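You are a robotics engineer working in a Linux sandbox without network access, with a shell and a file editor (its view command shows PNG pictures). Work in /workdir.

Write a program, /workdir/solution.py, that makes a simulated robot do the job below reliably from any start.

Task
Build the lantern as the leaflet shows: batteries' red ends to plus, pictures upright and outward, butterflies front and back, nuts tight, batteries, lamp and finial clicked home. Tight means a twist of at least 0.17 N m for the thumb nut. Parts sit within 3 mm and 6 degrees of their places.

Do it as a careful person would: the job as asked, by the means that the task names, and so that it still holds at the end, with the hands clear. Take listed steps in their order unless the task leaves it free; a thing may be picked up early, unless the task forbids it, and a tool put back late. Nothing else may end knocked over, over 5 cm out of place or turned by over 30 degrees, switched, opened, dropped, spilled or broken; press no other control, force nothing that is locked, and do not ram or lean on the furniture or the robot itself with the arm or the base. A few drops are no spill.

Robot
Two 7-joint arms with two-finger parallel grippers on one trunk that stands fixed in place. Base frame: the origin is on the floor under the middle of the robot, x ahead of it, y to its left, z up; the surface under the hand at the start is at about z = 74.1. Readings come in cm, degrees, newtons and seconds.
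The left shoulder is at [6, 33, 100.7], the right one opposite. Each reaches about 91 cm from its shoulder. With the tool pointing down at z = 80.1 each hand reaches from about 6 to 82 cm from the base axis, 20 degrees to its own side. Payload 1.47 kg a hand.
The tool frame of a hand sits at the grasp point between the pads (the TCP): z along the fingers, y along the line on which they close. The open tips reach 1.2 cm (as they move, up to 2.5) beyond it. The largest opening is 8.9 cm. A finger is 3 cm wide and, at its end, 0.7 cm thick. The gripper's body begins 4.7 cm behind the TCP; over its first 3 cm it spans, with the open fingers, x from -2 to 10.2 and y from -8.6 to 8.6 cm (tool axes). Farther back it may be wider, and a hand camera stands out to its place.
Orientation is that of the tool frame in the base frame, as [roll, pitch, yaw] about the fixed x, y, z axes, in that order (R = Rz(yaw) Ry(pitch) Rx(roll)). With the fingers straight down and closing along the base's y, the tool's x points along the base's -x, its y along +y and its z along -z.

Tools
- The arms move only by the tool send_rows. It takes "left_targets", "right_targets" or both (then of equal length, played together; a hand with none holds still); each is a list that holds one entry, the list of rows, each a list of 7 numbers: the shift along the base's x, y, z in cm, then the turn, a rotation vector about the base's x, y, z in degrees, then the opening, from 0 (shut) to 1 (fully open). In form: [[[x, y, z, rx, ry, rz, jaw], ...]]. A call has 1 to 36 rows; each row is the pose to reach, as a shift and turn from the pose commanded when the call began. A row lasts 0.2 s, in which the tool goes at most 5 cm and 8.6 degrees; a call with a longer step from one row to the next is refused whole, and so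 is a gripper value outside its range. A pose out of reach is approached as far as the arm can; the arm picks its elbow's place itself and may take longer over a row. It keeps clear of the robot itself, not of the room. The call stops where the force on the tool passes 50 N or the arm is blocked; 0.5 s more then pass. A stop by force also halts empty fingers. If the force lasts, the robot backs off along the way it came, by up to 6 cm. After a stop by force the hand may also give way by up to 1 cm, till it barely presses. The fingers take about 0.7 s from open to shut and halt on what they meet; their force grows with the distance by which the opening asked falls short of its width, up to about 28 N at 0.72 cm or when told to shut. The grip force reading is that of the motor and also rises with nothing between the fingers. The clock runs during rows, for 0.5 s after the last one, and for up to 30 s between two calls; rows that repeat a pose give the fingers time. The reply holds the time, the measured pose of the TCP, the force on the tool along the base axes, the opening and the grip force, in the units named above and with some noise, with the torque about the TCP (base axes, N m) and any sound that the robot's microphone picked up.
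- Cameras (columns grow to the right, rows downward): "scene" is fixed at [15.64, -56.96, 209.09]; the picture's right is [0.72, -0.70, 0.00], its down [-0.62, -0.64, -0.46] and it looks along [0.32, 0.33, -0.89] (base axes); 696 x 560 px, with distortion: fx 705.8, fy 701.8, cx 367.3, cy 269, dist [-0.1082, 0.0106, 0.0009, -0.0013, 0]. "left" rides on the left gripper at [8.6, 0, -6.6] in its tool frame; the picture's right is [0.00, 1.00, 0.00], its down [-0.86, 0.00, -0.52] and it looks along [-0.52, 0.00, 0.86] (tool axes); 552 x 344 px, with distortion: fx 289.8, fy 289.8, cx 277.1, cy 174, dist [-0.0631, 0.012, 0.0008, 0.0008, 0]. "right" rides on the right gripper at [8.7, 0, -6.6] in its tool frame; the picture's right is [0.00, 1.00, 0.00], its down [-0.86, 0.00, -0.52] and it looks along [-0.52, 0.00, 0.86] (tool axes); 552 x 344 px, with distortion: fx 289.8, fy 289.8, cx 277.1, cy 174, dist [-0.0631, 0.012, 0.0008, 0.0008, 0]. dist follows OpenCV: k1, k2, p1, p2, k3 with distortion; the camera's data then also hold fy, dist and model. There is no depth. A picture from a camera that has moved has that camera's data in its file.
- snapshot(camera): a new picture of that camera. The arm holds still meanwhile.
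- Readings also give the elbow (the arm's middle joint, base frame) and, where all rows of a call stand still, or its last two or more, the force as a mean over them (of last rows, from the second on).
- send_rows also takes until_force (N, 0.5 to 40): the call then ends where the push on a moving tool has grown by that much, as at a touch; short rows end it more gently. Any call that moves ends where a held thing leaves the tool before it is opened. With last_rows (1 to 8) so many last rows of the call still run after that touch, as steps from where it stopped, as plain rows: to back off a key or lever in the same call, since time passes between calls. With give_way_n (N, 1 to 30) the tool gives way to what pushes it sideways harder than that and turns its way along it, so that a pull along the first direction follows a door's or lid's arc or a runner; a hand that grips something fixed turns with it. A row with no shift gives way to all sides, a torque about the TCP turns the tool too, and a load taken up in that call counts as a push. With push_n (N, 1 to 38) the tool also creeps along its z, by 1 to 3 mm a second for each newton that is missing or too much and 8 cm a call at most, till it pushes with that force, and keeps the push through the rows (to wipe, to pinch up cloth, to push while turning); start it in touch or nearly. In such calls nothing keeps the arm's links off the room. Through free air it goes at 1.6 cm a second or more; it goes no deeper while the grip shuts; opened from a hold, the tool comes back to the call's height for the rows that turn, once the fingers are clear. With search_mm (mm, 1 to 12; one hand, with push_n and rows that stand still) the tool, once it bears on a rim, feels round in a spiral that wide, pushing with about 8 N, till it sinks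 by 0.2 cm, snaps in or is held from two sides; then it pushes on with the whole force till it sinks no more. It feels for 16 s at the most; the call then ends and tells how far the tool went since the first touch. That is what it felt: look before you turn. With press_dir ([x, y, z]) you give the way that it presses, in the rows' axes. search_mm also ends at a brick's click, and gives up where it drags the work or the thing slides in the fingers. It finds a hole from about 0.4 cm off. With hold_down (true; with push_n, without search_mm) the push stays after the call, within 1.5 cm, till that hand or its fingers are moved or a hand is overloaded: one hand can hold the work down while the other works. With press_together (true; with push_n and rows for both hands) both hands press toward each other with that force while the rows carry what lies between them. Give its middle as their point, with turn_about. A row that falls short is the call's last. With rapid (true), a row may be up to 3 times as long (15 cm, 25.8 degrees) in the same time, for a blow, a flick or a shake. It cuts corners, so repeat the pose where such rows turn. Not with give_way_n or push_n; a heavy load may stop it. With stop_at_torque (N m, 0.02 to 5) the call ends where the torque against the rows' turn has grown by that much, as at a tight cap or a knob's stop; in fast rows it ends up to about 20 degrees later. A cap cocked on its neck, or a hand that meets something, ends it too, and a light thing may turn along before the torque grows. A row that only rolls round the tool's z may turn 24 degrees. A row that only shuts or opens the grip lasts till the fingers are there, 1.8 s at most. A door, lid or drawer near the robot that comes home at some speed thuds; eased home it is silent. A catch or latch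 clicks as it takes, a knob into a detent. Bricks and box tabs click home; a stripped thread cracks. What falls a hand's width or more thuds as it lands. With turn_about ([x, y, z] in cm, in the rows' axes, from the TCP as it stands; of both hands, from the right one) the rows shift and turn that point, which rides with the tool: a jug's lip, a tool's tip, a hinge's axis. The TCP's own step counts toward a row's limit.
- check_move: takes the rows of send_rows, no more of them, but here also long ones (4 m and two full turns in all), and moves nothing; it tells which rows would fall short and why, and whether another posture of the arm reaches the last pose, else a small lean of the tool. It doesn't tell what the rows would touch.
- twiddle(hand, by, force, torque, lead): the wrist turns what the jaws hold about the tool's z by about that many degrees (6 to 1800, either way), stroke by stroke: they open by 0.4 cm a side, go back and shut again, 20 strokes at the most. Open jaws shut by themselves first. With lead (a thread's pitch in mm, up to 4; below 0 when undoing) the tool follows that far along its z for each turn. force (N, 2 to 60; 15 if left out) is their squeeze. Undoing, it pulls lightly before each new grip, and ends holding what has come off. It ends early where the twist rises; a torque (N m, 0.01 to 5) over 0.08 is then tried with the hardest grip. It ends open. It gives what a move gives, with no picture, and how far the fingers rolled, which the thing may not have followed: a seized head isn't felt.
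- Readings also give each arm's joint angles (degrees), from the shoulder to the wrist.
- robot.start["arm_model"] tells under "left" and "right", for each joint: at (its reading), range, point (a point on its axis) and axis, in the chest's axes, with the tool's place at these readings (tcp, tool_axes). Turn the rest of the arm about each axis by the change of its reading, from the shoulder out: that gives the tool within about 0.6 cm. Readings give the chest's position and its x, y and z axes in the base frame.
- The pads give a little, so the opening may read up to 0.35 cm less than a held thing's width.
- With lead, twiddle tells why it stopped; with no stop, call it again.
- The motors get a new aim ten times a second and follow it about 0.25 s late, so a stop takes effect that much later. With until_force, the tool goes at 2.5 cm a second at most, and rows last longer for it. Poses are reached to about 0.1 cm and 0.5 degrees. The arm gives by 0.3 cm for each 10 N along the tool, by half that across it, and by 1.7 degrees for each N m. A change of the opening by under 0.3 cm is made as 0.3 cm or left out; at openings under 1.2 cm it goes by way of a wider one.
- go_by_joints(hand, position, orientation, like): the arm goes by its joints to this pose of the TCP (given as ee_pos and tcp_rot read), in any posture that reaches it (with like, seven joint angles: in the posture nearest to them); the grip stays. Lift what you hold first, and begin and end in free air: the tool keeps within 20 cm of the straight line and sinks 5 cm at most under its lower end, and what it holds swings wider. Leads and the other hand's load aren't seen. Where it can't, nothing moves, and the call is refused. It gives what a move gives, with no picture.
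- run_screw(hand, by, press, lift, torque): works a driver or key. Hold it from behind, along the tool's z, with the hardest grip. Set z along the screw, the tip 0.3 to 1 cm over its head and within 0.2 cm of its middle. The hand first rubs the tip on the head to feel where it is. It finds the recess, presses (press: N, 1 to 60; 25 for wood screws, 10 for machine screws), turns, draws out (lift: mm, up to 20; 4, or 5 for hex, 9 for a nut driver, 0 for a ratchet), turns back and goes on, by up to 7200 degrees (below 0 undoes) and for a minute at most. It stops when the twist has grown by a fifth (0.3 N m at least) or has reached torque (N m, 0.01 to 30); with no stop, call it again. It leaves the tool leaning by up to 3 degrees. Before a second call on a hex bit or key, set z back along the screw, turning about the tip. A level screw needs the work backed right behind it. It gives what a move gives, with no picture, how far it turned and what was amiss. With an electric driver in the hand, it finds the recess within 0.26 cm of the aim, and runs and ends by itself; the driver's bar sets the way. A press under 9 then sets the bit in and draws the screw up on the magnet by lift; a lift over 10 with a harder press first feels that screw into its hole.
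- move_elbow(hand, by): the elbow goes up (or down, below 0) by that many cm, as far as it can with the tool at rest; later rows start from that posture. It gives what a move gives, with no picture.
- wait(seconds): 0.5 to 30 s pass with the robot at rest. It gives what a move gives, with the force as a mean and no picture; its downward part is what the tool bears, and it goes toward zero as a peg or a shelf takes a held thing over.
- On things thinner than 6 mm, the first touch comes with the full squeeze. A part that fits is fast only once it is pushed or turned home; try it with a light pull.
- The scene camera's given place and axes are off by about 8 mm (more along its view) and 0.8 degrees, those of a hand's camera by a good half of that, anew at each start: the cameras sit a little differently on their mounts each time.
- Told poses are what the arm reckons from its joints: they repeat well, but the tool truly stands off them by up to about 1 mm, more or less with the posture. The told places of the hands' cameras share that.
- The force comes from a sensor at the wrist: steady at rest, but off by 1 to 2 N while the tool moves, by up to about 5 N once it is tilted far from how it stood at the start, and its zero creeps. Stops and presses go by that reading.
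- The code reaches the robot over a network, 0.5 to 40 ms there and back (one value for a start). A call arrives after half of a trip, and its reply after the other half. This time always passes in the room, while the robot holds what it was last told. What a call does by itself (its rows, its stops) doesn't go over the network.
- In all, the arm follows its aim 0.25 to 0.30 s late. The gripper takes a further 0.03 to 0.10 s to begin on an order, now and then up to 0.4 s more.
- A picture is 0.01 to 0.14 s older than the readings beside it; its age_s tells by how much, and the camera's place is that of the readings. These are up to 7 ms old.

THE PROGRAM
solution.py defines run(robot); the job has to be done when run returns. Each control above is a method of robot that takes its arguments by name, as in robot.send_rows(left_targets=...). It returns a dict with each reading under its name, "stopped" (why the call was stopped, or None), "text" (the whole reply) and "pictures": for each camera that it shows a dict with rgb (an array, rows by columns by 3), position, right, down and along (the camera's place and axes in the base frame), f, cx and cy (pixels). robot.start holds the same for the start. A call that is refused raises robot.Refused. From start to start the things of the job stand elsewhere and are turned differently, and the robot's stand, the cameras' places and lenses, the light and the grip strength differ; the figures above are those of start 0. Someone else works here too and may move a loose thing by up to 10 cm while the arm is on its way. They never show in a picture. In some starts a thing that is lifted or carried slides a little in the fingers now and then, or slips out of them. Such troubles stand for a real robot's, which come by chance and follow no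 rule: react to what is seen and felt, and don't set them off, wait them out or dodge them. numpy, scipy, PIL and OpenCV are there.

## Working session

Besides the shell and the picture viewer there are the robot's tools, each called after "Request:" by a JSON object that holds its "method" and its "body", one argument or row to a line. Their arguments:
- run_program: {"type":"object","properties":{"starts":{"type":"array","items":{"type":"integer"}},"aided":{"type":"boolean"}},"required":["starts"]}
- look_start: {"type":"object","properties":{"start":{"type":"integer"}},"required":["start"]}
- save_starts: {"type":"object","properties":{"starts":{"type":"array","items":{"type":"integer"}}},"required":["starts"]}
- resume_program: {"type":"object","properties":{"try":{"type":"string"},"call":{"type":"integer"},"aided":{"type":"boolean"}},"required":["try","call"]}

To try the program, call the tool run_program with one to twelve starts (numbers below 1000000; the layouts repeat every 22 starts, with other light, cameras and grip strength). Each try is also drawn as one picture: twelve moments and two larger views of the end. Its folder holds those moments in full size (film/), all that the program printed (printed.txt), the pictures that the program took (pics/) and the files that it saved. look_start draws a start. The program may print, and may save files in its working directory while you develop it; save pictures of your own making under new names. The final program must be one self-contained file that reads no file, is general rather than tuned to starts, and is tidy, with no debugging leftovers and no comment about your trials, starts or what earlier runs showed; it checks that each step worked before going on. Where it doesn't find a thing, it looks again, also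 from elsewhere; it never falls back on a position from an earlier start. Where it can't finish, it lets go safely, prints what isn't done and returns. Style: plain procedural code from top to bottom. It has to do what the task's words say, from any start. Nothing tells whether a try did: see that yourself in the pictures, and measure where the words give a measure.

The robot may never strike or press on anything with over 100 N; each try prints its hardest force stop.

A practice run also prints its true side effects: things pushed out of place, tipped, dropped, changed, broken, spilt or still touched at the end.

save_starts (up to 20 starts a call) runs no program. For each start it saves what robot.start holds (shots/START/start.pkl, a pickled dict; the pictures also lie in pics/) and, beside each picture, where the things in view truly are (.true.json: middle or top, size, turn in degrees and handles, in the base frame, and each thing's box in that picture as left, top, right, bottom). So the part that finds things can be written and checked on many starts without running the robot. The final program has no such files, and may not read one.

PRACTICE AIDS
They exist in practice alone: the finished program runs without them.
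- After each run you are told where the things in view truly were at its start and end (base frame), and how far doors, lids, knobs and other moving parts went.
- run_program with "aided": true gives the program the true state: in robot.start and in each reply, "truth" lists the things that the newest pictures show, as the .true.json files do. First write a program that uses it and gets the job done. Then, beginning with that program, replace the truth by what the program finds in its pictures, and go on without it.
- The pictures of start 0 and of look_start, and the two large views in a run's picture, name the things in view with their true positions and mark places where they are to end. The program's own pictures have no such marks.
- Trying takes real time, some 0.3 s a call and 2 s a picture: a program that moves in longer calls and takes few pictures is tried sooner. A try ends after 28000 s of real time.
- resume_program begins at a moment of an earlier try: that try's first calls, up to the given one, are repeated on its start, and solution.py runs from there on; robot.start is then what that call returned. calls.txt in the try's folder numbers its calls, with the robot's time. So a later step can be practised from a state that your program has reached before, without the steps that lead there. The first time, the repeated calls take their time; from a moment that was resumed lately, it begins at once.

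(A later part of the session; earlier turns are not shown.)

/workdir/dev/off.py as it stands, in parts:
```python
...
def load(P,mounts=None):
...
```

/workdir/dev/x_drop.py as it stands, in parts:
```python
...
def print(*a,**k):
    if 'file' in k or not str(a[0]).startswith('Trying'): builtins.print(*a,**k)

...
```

View /workdir/runs/034_start201/film.png

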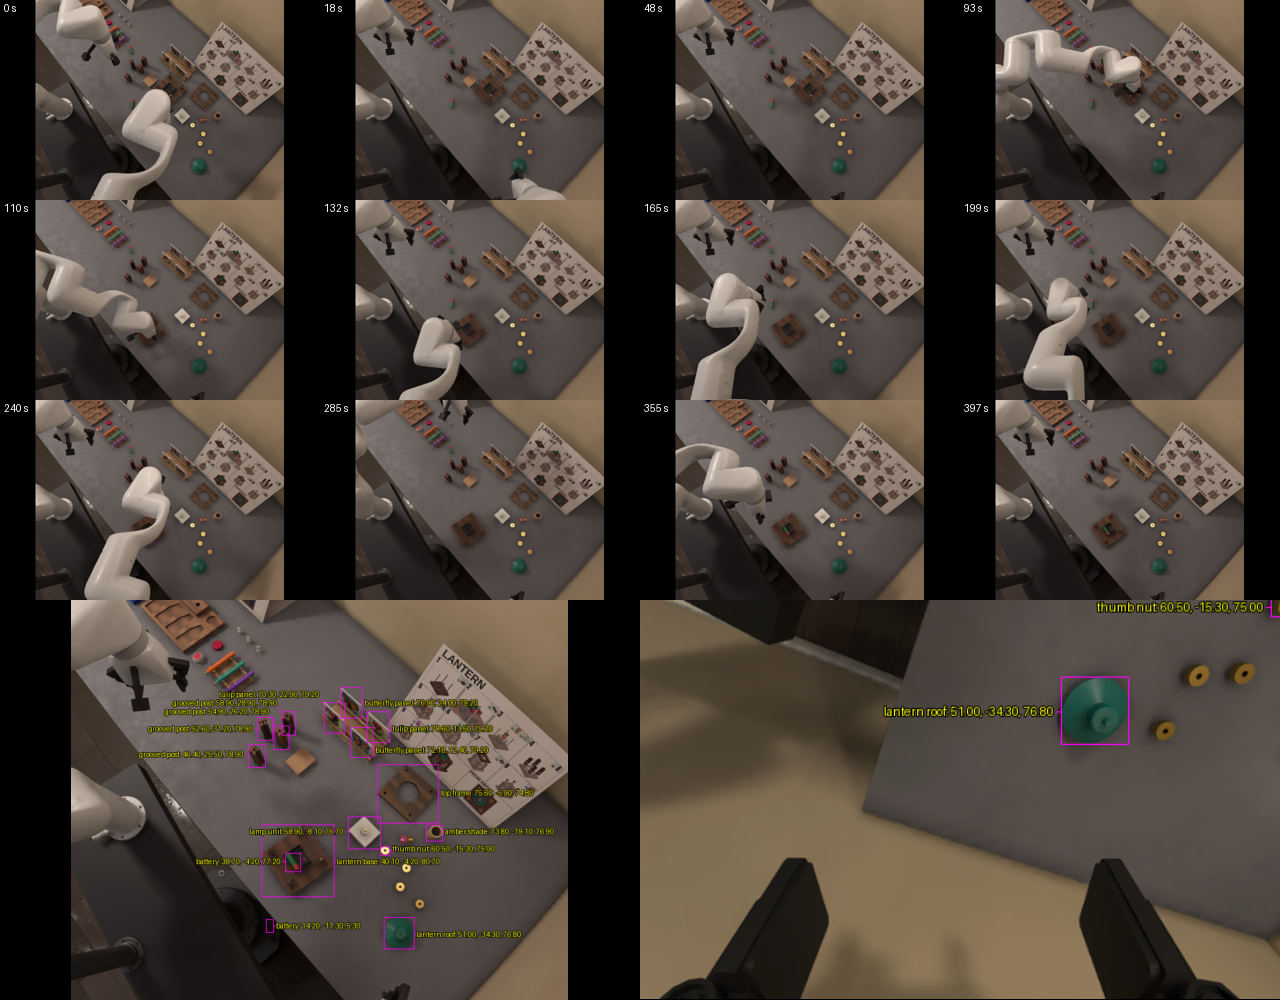

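```bash
cd /workdir && sed -n 84,165p runs/034_start201/calls.txt | awk '{printf "%s:%s:%s ", $1,$2,substr($4,1,4)}'; echo; ls runs/034_start201/pics | grep png | sed -n 26,60p | tr '\n' ' '; python - <<'E'
import json,glob
for f in sorted(glob.glob('/workdir/runs/034_start201/pics/*.json'))[26:56]:
    j=json.load(open(f)); print(f[-14:], [round(x,1) for x in j.get('position',[])],end=' | ')
E
```

```text
84:150.3:send 85:152.4:send 86:153.4:send 87:154.3:send 88:155.5:go_b 89:156.8:send 90:156.9:snap 91:160.4:go_b 92:160.4:snap 93:165.4:go_b 94:165.4:snap 95:174.6:go_b 96:174.6:snap 97:178.5:go_b 98:178.5:snap 99:184.1:go_b 100:184.1:snap 101:188.2:go_b 102:188.2:snap 103:191.8:go_b 104:191.8:snap 105:192.9:send 106:198.7:go_b 107:198.7:snap 108:200.2:send 109:203.4:go_b 110:203.4:snap 111:204.8:send 112:204.8:snap 113:206.4:send 114:207.3:send 115:208.5:send 116:210.8:send 117:212.3:go_b 118:213.7:go_b 119:215.1:go_b 120:216.5:go_b 121:217.5:send 122:218.4:send 123:221.6:go_b 124:223.0:send 125:223.0:snap 126:226.5:go_b 127:226.5:snap 128:231.5:go_b 129:231.5:snap 130:240.1:go_b 131:240.1:snap 132:243.5:go_b 133:243.5:snap 134:249.1:go_b 135:249.1:snap 136:255.2:go_b 137:256.6:go_b 138:256.6:snap 139:258.3:go_b 140:258.3:snap 141:260.3:go_b 142:260.3:snap 143:261.6:go_b 144:261.7:snap 145:263.9:go_b 146:263.9:snap 147:265.8:go_b 148:265.8:snap 149:268.3:go_b 150:269.6:go_b 151:269.6:snap 152:271.1:go_b 153:271.1:snap 154:272.3:go_b 155:272.3:snap 156:273.5:go_b 157:273.5:snap 158:275.1:go_b 159:275.1:snap 160:277.0:go_b 161:277.0:snap 162:281.1:go_b 163:283.2:go_b 164:283.2:snap 165:284.9:go_b 
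085_right.png 088_right.png 090_right.png 096_right.png 098_right.png 109_right.png 111_right.png 114_right.png 117_right.png 119_right.png 122_right.png 124_right.png 126_right.png 130_right.png 133_right.png 135_right.png 150_right.png 152_right.png 154_right.png 157_right.png 159_right.png 161_right.png 165_left.png 167_left.png 169_left.png 171_left.png 173_left.png 175_left.png 179_right.png 181_right.png 183_right.png 185_right.png 187_right.png 189_right.png 192_left.png 088_right.json [24.6, -4.1, 98.4] | 090_right.json [40.1, -19.4, 98.4] | 096_right.json [45.6, 19.5, 90.7] | 098_right.json [45.5, 19.7, 85.8] | 109_right.json [58.5, 6.6, 107.4] | 111_right.json [29.4, -22.6, 107.4] | 114_right.json [29.3, 14.4, 107.5] | 117_right.json [59.3, 12.8, 102.2] | 119_right.json [21.3, 12.8, 102.3] | 122_right.json [40.2, -6.2, 102.2] | 124_right.json [46.8, 24.3, 92.7] | 126_right.json [40.4, -0.2, 92.8] | 130_right.json [27.3, 12.9, 92.7] | 133_right.json [45.8, 19.6, 90.7] | 135_right.json [45.6, 19.6, 85.9] | 150_right.json [58.5, 6.6, 107.5] | 152_right.json [29.4, -22.6, 107.5] | 154_right.json [29.4, 14.4, 107.4] | 157_right.json [55.2, 5.9, 102.2] | 159_right.json [19.7, -3.5, 102.2] | 161_right.json [38.6, -22.5, 102.3] | /165_left.json [34.6, 32.8, 112.2] | /167_left.json [55.4, 34.3, 110.6] | /169_left.json [52.9, 14.6, 110.7] | /171_left.json [43.7, -0.4, 110.7] | /173_left.json [28.3, 9.2, 112.1] | /175_left.json [32.2, 21.6, 112.2] | 179_right.json [34.8, -32.8, 112.2] | 181_right.json [55.7, -34.2, 110.8] | 183_right.json [53.1, -14.4, 110.8] | 
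```

```bash
cd /workdir && python - <<'E'
import cv2,numpy as np
d='runs/034_start201/pics/'
im=[cv2.putText(cv2.imread(d+n+'_right.png'),n,(5,20),0,.7,(0,255,255),2) for n in ('117','135','150','159')]
cv2.imwrite('view/s.png',np.vstack([np.hstack(im[:2]),np.hstack(im[2:])]))
E
```

```text
(no output)
```

View /workdir/view/s.png

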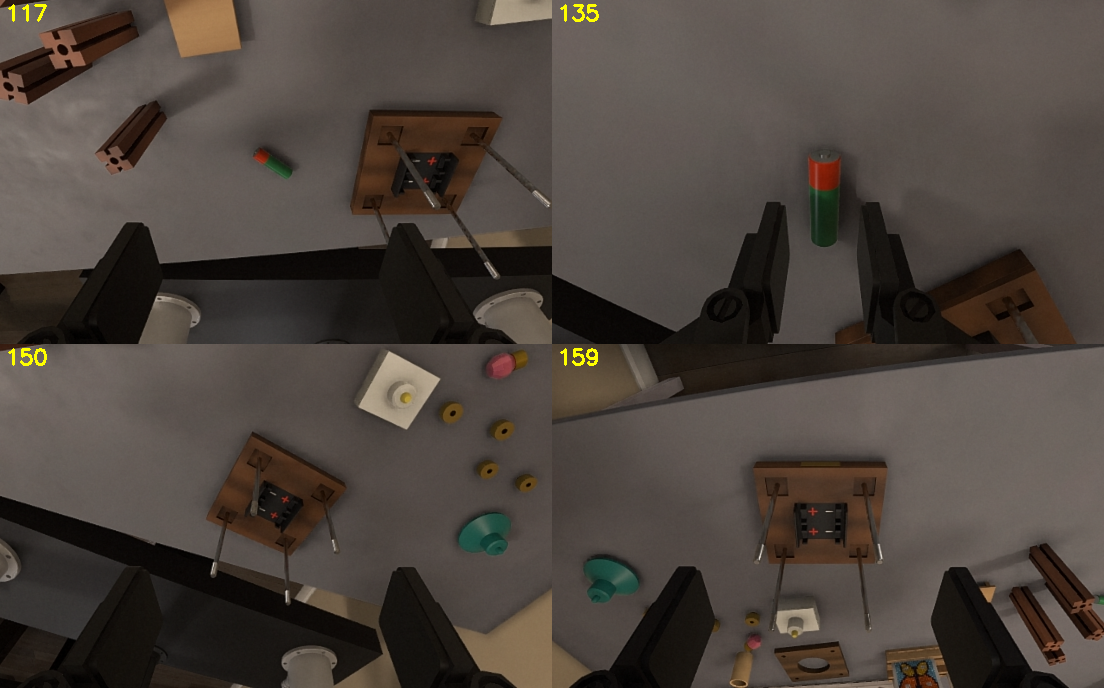

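```bash
cd /workdir && cat > dev/ends.py <<'E'
import cv2,numpy as np,glob,json,sys
run=sys.argv[1]; B=eval(sys.argv[2])
def proj(j,p):
    d=np.array(p)-j['position'];z=d@j['along'];f=j.get('f') or j.get('fx')
    return (j['cx']+f*(d@j['right'])/z,j['cy']+f*(d@j['down'])/z,z,f)
def crop(f,p,r,size=300):
    j=json.load(open(f[:-4]+'.json'));u,v,z,F=proj(j,p);s=size/(2*r*F/z)
    im=cv2.warpAffine(cv2.imread(f),np.array([[s,0,size/2-s*u],[0,s,size/2-s*v]]),(size,size),flags=cv2.INTER_CUBIC)
    return np.uint8(255*(im/255)**.7)
def tile(L,n):
    L=L+[L[0]*0]*(-len(L)%n);return np.vstack([np.hstack(L[i:i+n]) for i in range(0,len(L),n)])
A=[];E=[]
for s,b in B.items():
    P=sorted(glob.glob(f'runs/{run}_start{s}/pics/*.png'),key=lambda f:int(f.split('/')[-1].split('_')[0]));P=[p for p in P if 'scene' not in p]
    p=np.array(b)+[0,0,-3.6];sc=[]
    for f in P[:110]:
        u,v,z,F=proj(json.load(open(f[:-4]+'.json')),p)
        if 8<z<24 and 200<u<350 and 60<v<300:
            c=crop(f,p,3.2).astype(int);g=((c[...,1]-np.maximum(c[...,0],c[...,2]))>14).mean();sc.append((g,f))
    f=max(sc[:14])[1];first=sc[0][1]
    for q in (first,f): A.append(cv2.putText(crop(q,p,4,210),f"{s} {q.split('/')[-1][:3]}",(3,15),0,.5,(0,255,255),1))
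    E.append(cv2.putText(cv2.resize(cv2.imread(P[-1]),(440,274)),str(s),(3,18),0,.6,(0,255,255),2))
cv2.imwrite('view/batt.png',tile(A,6));cv2.imwrite('view/ends.png',tile(E,3))
E
python dev/ends.py 034 "{200:(40.1,5.7,80.7),202:(33.5,-1.9,81.2),203:(53.6,-11,80.2),204:(35.5,3.5,79.7),205:(55,3.2,79.5),206:(35.7,-1.7,80.2),207:(43.2,29.5,79.4),208:(41.9,0,81),209:(36.4,7.2,80.4),210:(42.3,-.2,79.8),211:(31.7,18.4,80.7)}"
```

```text
(no output)
```

View /workdir/view/batt.png

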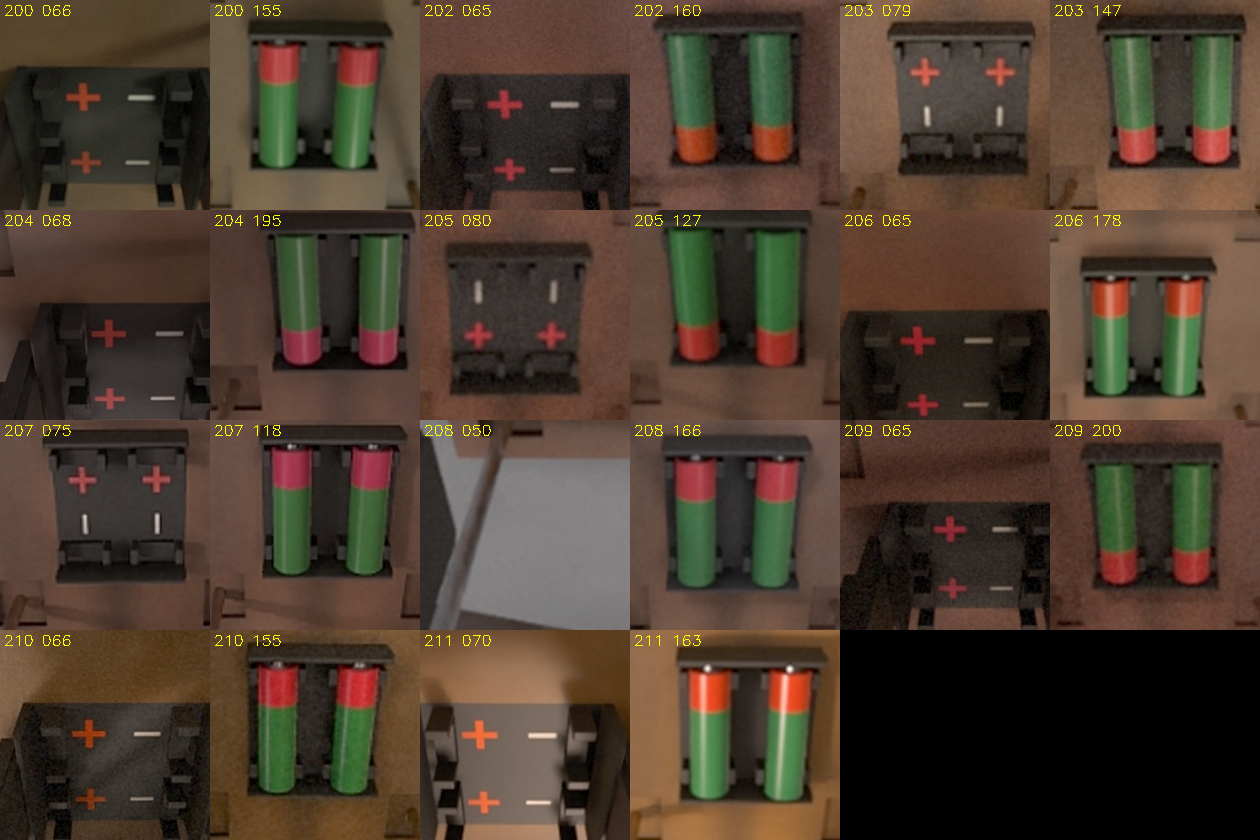

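View /workdir/view/ends.png

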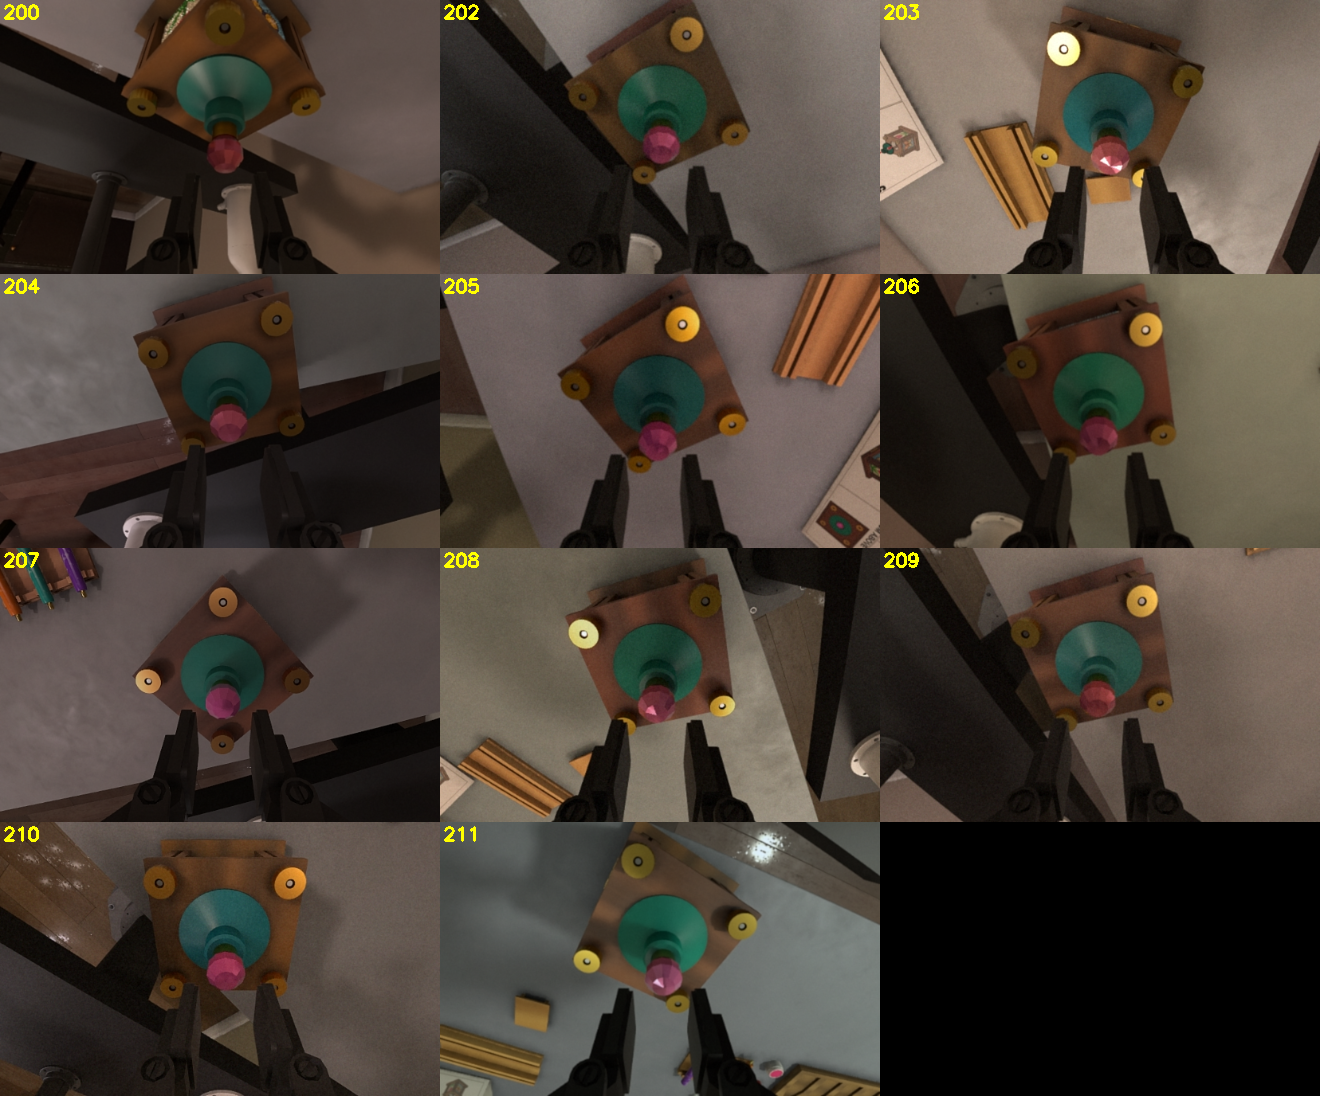

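```bash
cd /workdir && cat > dev/ends2.py <<'E'
import cv2,numpy as np,glob,json,sys
run=sys.argv[1]; B=eval(sys.argv[2])
def proj(j,p):
    d=p-np.array(j['position']);z=d@j['along'];f=j.get('f') or j.get('fx');x,y=d@j['right']/z,d@j['down']/z;r=x*x+y*y;k=1+j['dist'][0]*r+j['dist'][1]*r*r
    return j['cx']+f*x*k,j['cy']+f*y*k,z
def plane(o,a,b,n): t=np.linspace(-1,1,n);return o+t[None,:,None]*a-t[:,None,None]*b
def inside(j,G): u,v,z=proj(j,G);return (z>3).all() and (u>0).all() and (u<552).all() and (v>0).all() and (v<344).all()
def rect(f,j,G): u,v,z=proj(j,G);return np.uint8(255*(cv2.remap(cv2.imread(f),np.float32(u),np.float32(v),cv2.INTER_CUBIC)/255)**.7)
def tile(L,n):
    L=L+[L[0]*0]*(-len(L)%n);return np.vstack([np.hstack(L[i:i+n]) for i in range(0,len(L),n)])
A=[];N=115
for s,(x,y,z,yaw) in B.items():
    P=sorted(glob.glob(f'runs/{run}_start{s}/pics/*.png'),key=lambda f:int(f.split('/')[-1].split('_')[0]));P=[(p,json.load(open(p[:-4]+'.json'))) for p in P if 'scene' not in p]
    d=lambda a:np.array([np.cos(np.radians(yaw+a)),np.sin(np.radians(yaw+a)),0]);c=np.array([x,y,z])
    G=plane(c+[0,0,-3.7],3.8*d(0),3.8*d(90),N);R=[rect(f,j,G) for f,j in P[:120] if inside(j,G) and np.linalg.norm(c-j['position'])<28]
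    g=[((r[...,1].astype(int)-np.maximum(r[...,0],r[...,2]))>14).mean() for r in R]
    k=next(i for i,v in enumerate(g) if v>.04);both=max(range(k,min(k+10,len(g))),key=lambda i:g[i])
    row=[R[k-1],R[both]]
    for side in (-90,0,90,180):
        o=c+4.8*d(side)+[0,0,-.25];G=plane(o,4*d(side+90),np.array([0,0,4.3]),N)
        C=[((j['position']-o)@d(side)/np.linalg.norm(j['position']-o)**1.5,i) for i,(f,j) in enumerate(P) if i>len(P)-42 and inside(j,G)]
        row.append(rect(*P[max(C)[1]],G) if C and max(C)[0]>0 else row[0]*0)
    cv2.putText(row[0],str(s),(2,13),0,.5,(0,255,255),1);A+=row
cv2.imwrite('view/batt.png',tile(A,12))
E
python dev/ends2.py 034 "{200:(40.1,5.7,80.7,-93),202:(33.5,-1.9,81.2,177),203:(53.6,-11,80.2,-26),204:(35.5,3.5,79.7,-99),205:(55,3.2,79.5,-135),206:(35.7,-1.7,80.2,-179),207:(43.2,29.5,79.4,25),208:(41.9,0,81,91),209:(36.4,7.2,80.4,-97),210:(42.3,-.2,79.8,42),211:(31.7,18.4,80.7,-5)}"; ls runs/034_start204/film; python -c "
import cv2;print(cv2.imread('/workdir/runs/034_start204/film/00_0s.png').shape)"
```

```text
00_0s.png
01_40s.png
02_111s.png
03_191s.png
04_272s.png
05_378s.png
06_530s.png
07_742s.png
08_978s.png
09_1257s.png
10_1536s.png
11_1817s.png
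(400, 640, 3)
```

View /workdir/view/batt.png

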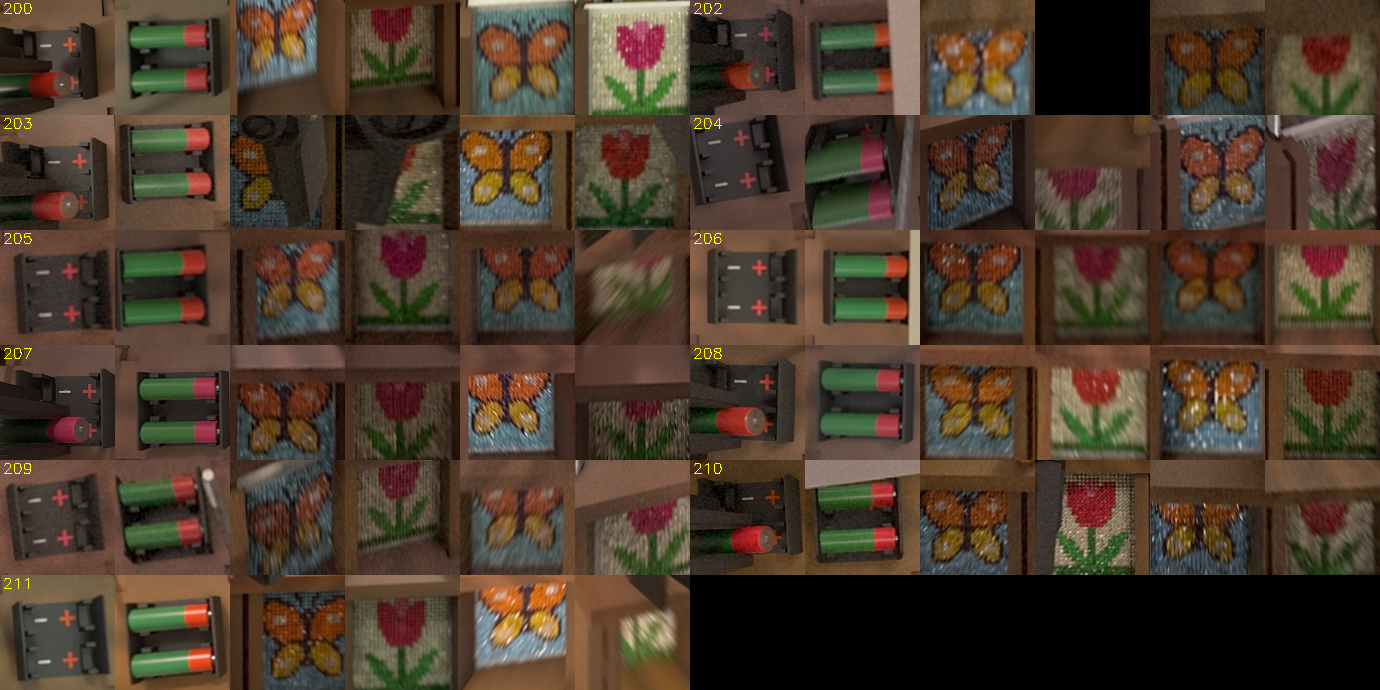

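```bash
cd /workdir && cat > /tmp/more.py <<'E'
import sys;sys.argv=['x','034','{}']
src=open('dev/ends2.py').read().split('A=[]')[0];exec(src)
A=[]
for s,(x,y,z,yaw),side in ((202,(33.5,-1.9,81.2,177),0),(211,(31.7,18.4,80.7,-5),180),(205,(55,3.2,79.5,-135),180)):
    P=sorted(glob.glob(f'runs/034_start{s}/pics/*.png'));P=[(p,json.load(open(p[:-4]+'.json'))) for p in P if 'scene' not in p]
    d=lambda a:np.array([np.cos(np.radians(yaw+a)),np.sin(np.radians(yaw+a)),0]);c=np.array([x,y,z]);o=c+4.8*d(side)
    C=sorted([((j['position']-o)@d(side)/np.linalg.norm(j['position']-o),i) for i,(f,j) in enumerate(P) if i>len(P)-62 and inside(j,o[None])])[::-1]
    for _,i in (C+C[:1]*2)[:2]:
        u,v,zz=proj(P[i][1],o);k=300/(20*290/zz);A.append(cv2.putText(np.uint8(255*(cv2.warpAffine(cv2.imread(P[i][0]),np.array([[k,0,150-k*u],[0,k,150-k*v]]),(300,300),flags=2)/255)**.7),f'{s} {P[i][0][-13:]}',(3,15),0,.5,(0,255,255),1))
    im=cv2.imread(f'runs/034_start{s}/film.png')[600:,71:569];j=json.load(open(glob.glob(f'runs/034_start{s}/pics/000_scene.json')[0]));u,v,zz=proj(j,c);u,v=u*400/560,v*400/560;k=2.6
    A.append(np.uint8(255*(cv2.warpAffine(im,np.array([[k,0,150-k*u],[0,k,150-k*v]]),(300,300),flags=2)/255)**.6))
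    im=cv2.imread(sorted(glob.glob(f'runs/034_start{s}/film/*.png'))[-1])[:,71:569]
    A.append(np.uint8(255*(cv2.warpAffine(im,np.array([[k,0,150-k*u],[0,k,150-k*v]]),(300,300),flags=2)/255)**.6))
cv2.imwrite('view/s.png',tile(A,4))
E
python /tmp/more.py; grep -n "def make_view" -A14 src/30_vision.py; grep -n "def fit_pose" -A3 src/30_vision.py; cat runs/034_start200/pics/066_*.json | tr -d ' \n' | cut -c1-600
```

```text
5:def make_view(picture, tool, opening, eye):
6-    """A picture with what is needed to measure in it. The eye holds what all pictures of its camera share: the
7-    "mount", which corrects the camera's told place, and the "table", which is the table's colour."""
8-    told = shift(*picture["position"])
9-    told[:3, :3] = Rotation.from_matrix(np.array([picture["right"], picture["down"], picture["along"]]).T).as_matrix()
10-    image = np.asarray(picture["rgb"], np.float32)
11-    smooth = cv2.GaussianBlur(image, (0, 0), 0.8)
12-    slopes = cv2.Sobel(smooth, -1, 1, 0, scale=0.125) + 1j * cv2.Sobel(smooth, -1, 0, 1, scale=0.125)
13-    contrast = np.sum(slopes ** 2, axis=2)
14-    view = {**eye, "image": image, "told": told, "tool": tool, "fingers": finger_shape(opening), "tints": {},
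15-            "ridges": contrast / (0.5 * np.abs(contrast) + cv2.GaussianBlur(np.abs(contrast), (0, 0), 2.5) + 12),
16-            "lens": (picture["f"], picture["fy"], picture["cx"], picture["cy"], *picture["dist"][:4]),
17-            "open": np.full(image.shape[:2], 255, np.uint8)}
18-    for solid in view["fingers"]["solids"]:
19-        cv2.fillConvexPoly(view["open"], cv2.convexHull(np.int32(pixels_of(view, apply(tool, solid["cloud"])))), 0)
134:def fit_pose(views, shape, pose, spread, screens=(), pivot=None):
135-    """A shape's pose and its support. The spread is for shifts and turns in the pivot's axes (else the base's)."""
136-    sights = [(view, visible_edges(view, shape, pose, list(screens))) for view in views]
137-    sights = sorted([sight for sight in sights if len(sight[1]) >= 12], key=lambda sight: -len(sight[1]))[:5]
{"position":[31.26,6.1,88.14],"right":[-0.0029,1.0,-0.0023],"down":[0.856,0.0036,0.517],"along":[0.517,-0.0004,-0.856],"f":289.8,"cx":277.1,"cy":174.0,"fy":289.8,"dist":[-0.0631,0.012,0.0008,0.0008,0],"model":"radial","age_s":0.032}
```

View /workdir/view/s.png

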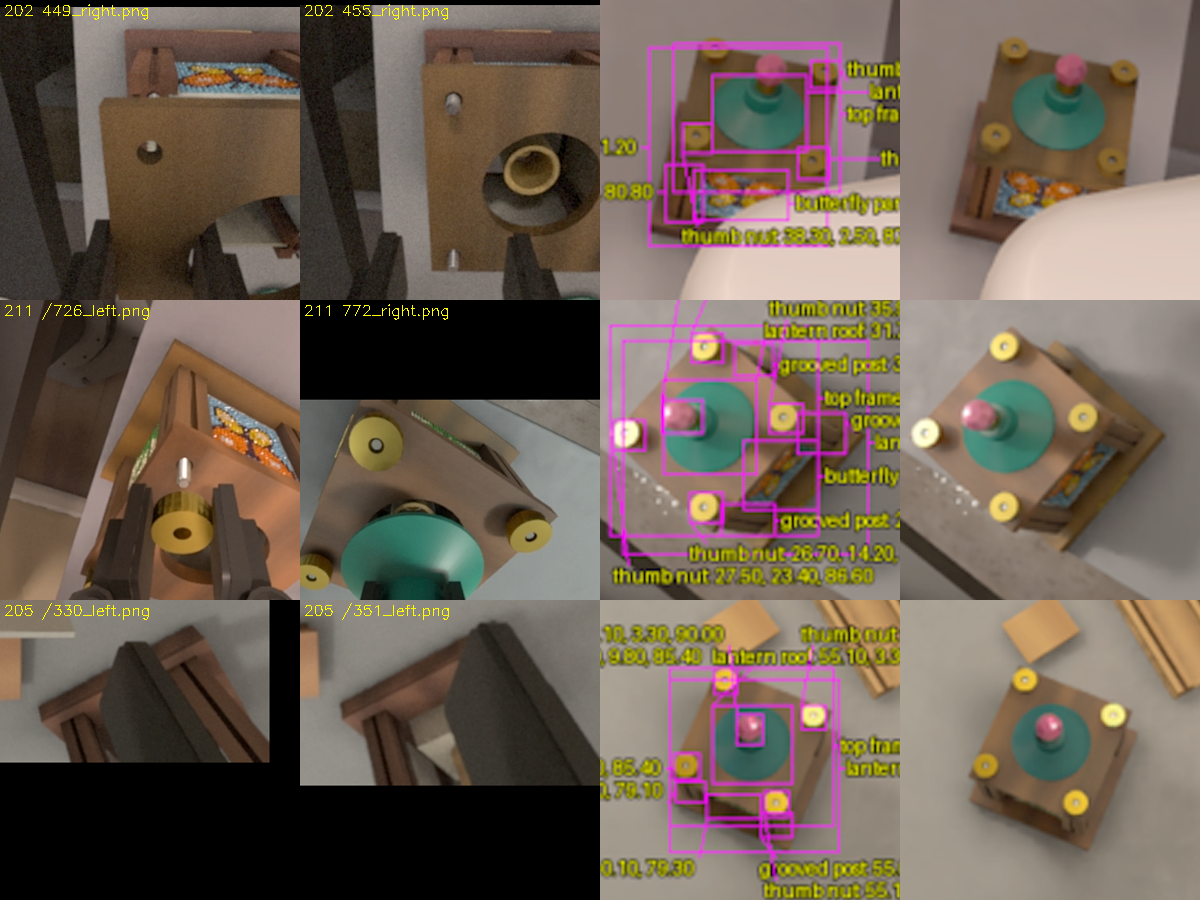

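```bash
cd /workdir && for s in 200 202 203 204 205 206 207 208 209 210 211; do f=runs/034_start$s/calls.txt; echo -n "$s twiddles $(grep -c twiddle $f) tail "; tail -22 $f | awk '{c=$4=="snapshot"?"P":$4=="send_rows"?"r":$4=="go_by_joints"?"J":"?"; printf "%s",c}'; echo; done
```

```text
200 twiddles 16 tail rrrrJJJJPrPrrrrrrrrPrJ
202 twiddles 16 tail rrJJJJJJJJPrPrrrrrrrPJ
203 twiddles 16 tail rrrrJJJJPrPrrrrrrrrPrJ
204 twiddles 16 tail rrJJJJJJJJPrPrrrrrrrPJ
205 twiddles 14 tail JJJJJJJJPrPrrrrrrrrPrJ
206 twiddles 16 tail JJJJJJJJPrPrrrrrrrrPrJ
207 twiddles 16 tail JJJJJJJJJJPrPrrrrrrrPJ
208 twiddles 16 tail rrJJJJJJJJPrPrrrrrrrPJ
209 twiddles 16 tail rJJJJJJJJJPrPrrrrrrrPJ
210 twiddles 16 tail JJJJJJJJPrPrrrrrrrrPrJ
211 twiddles 16 tail JJJJJJJPrPrrrrrrrrPrJJ
```

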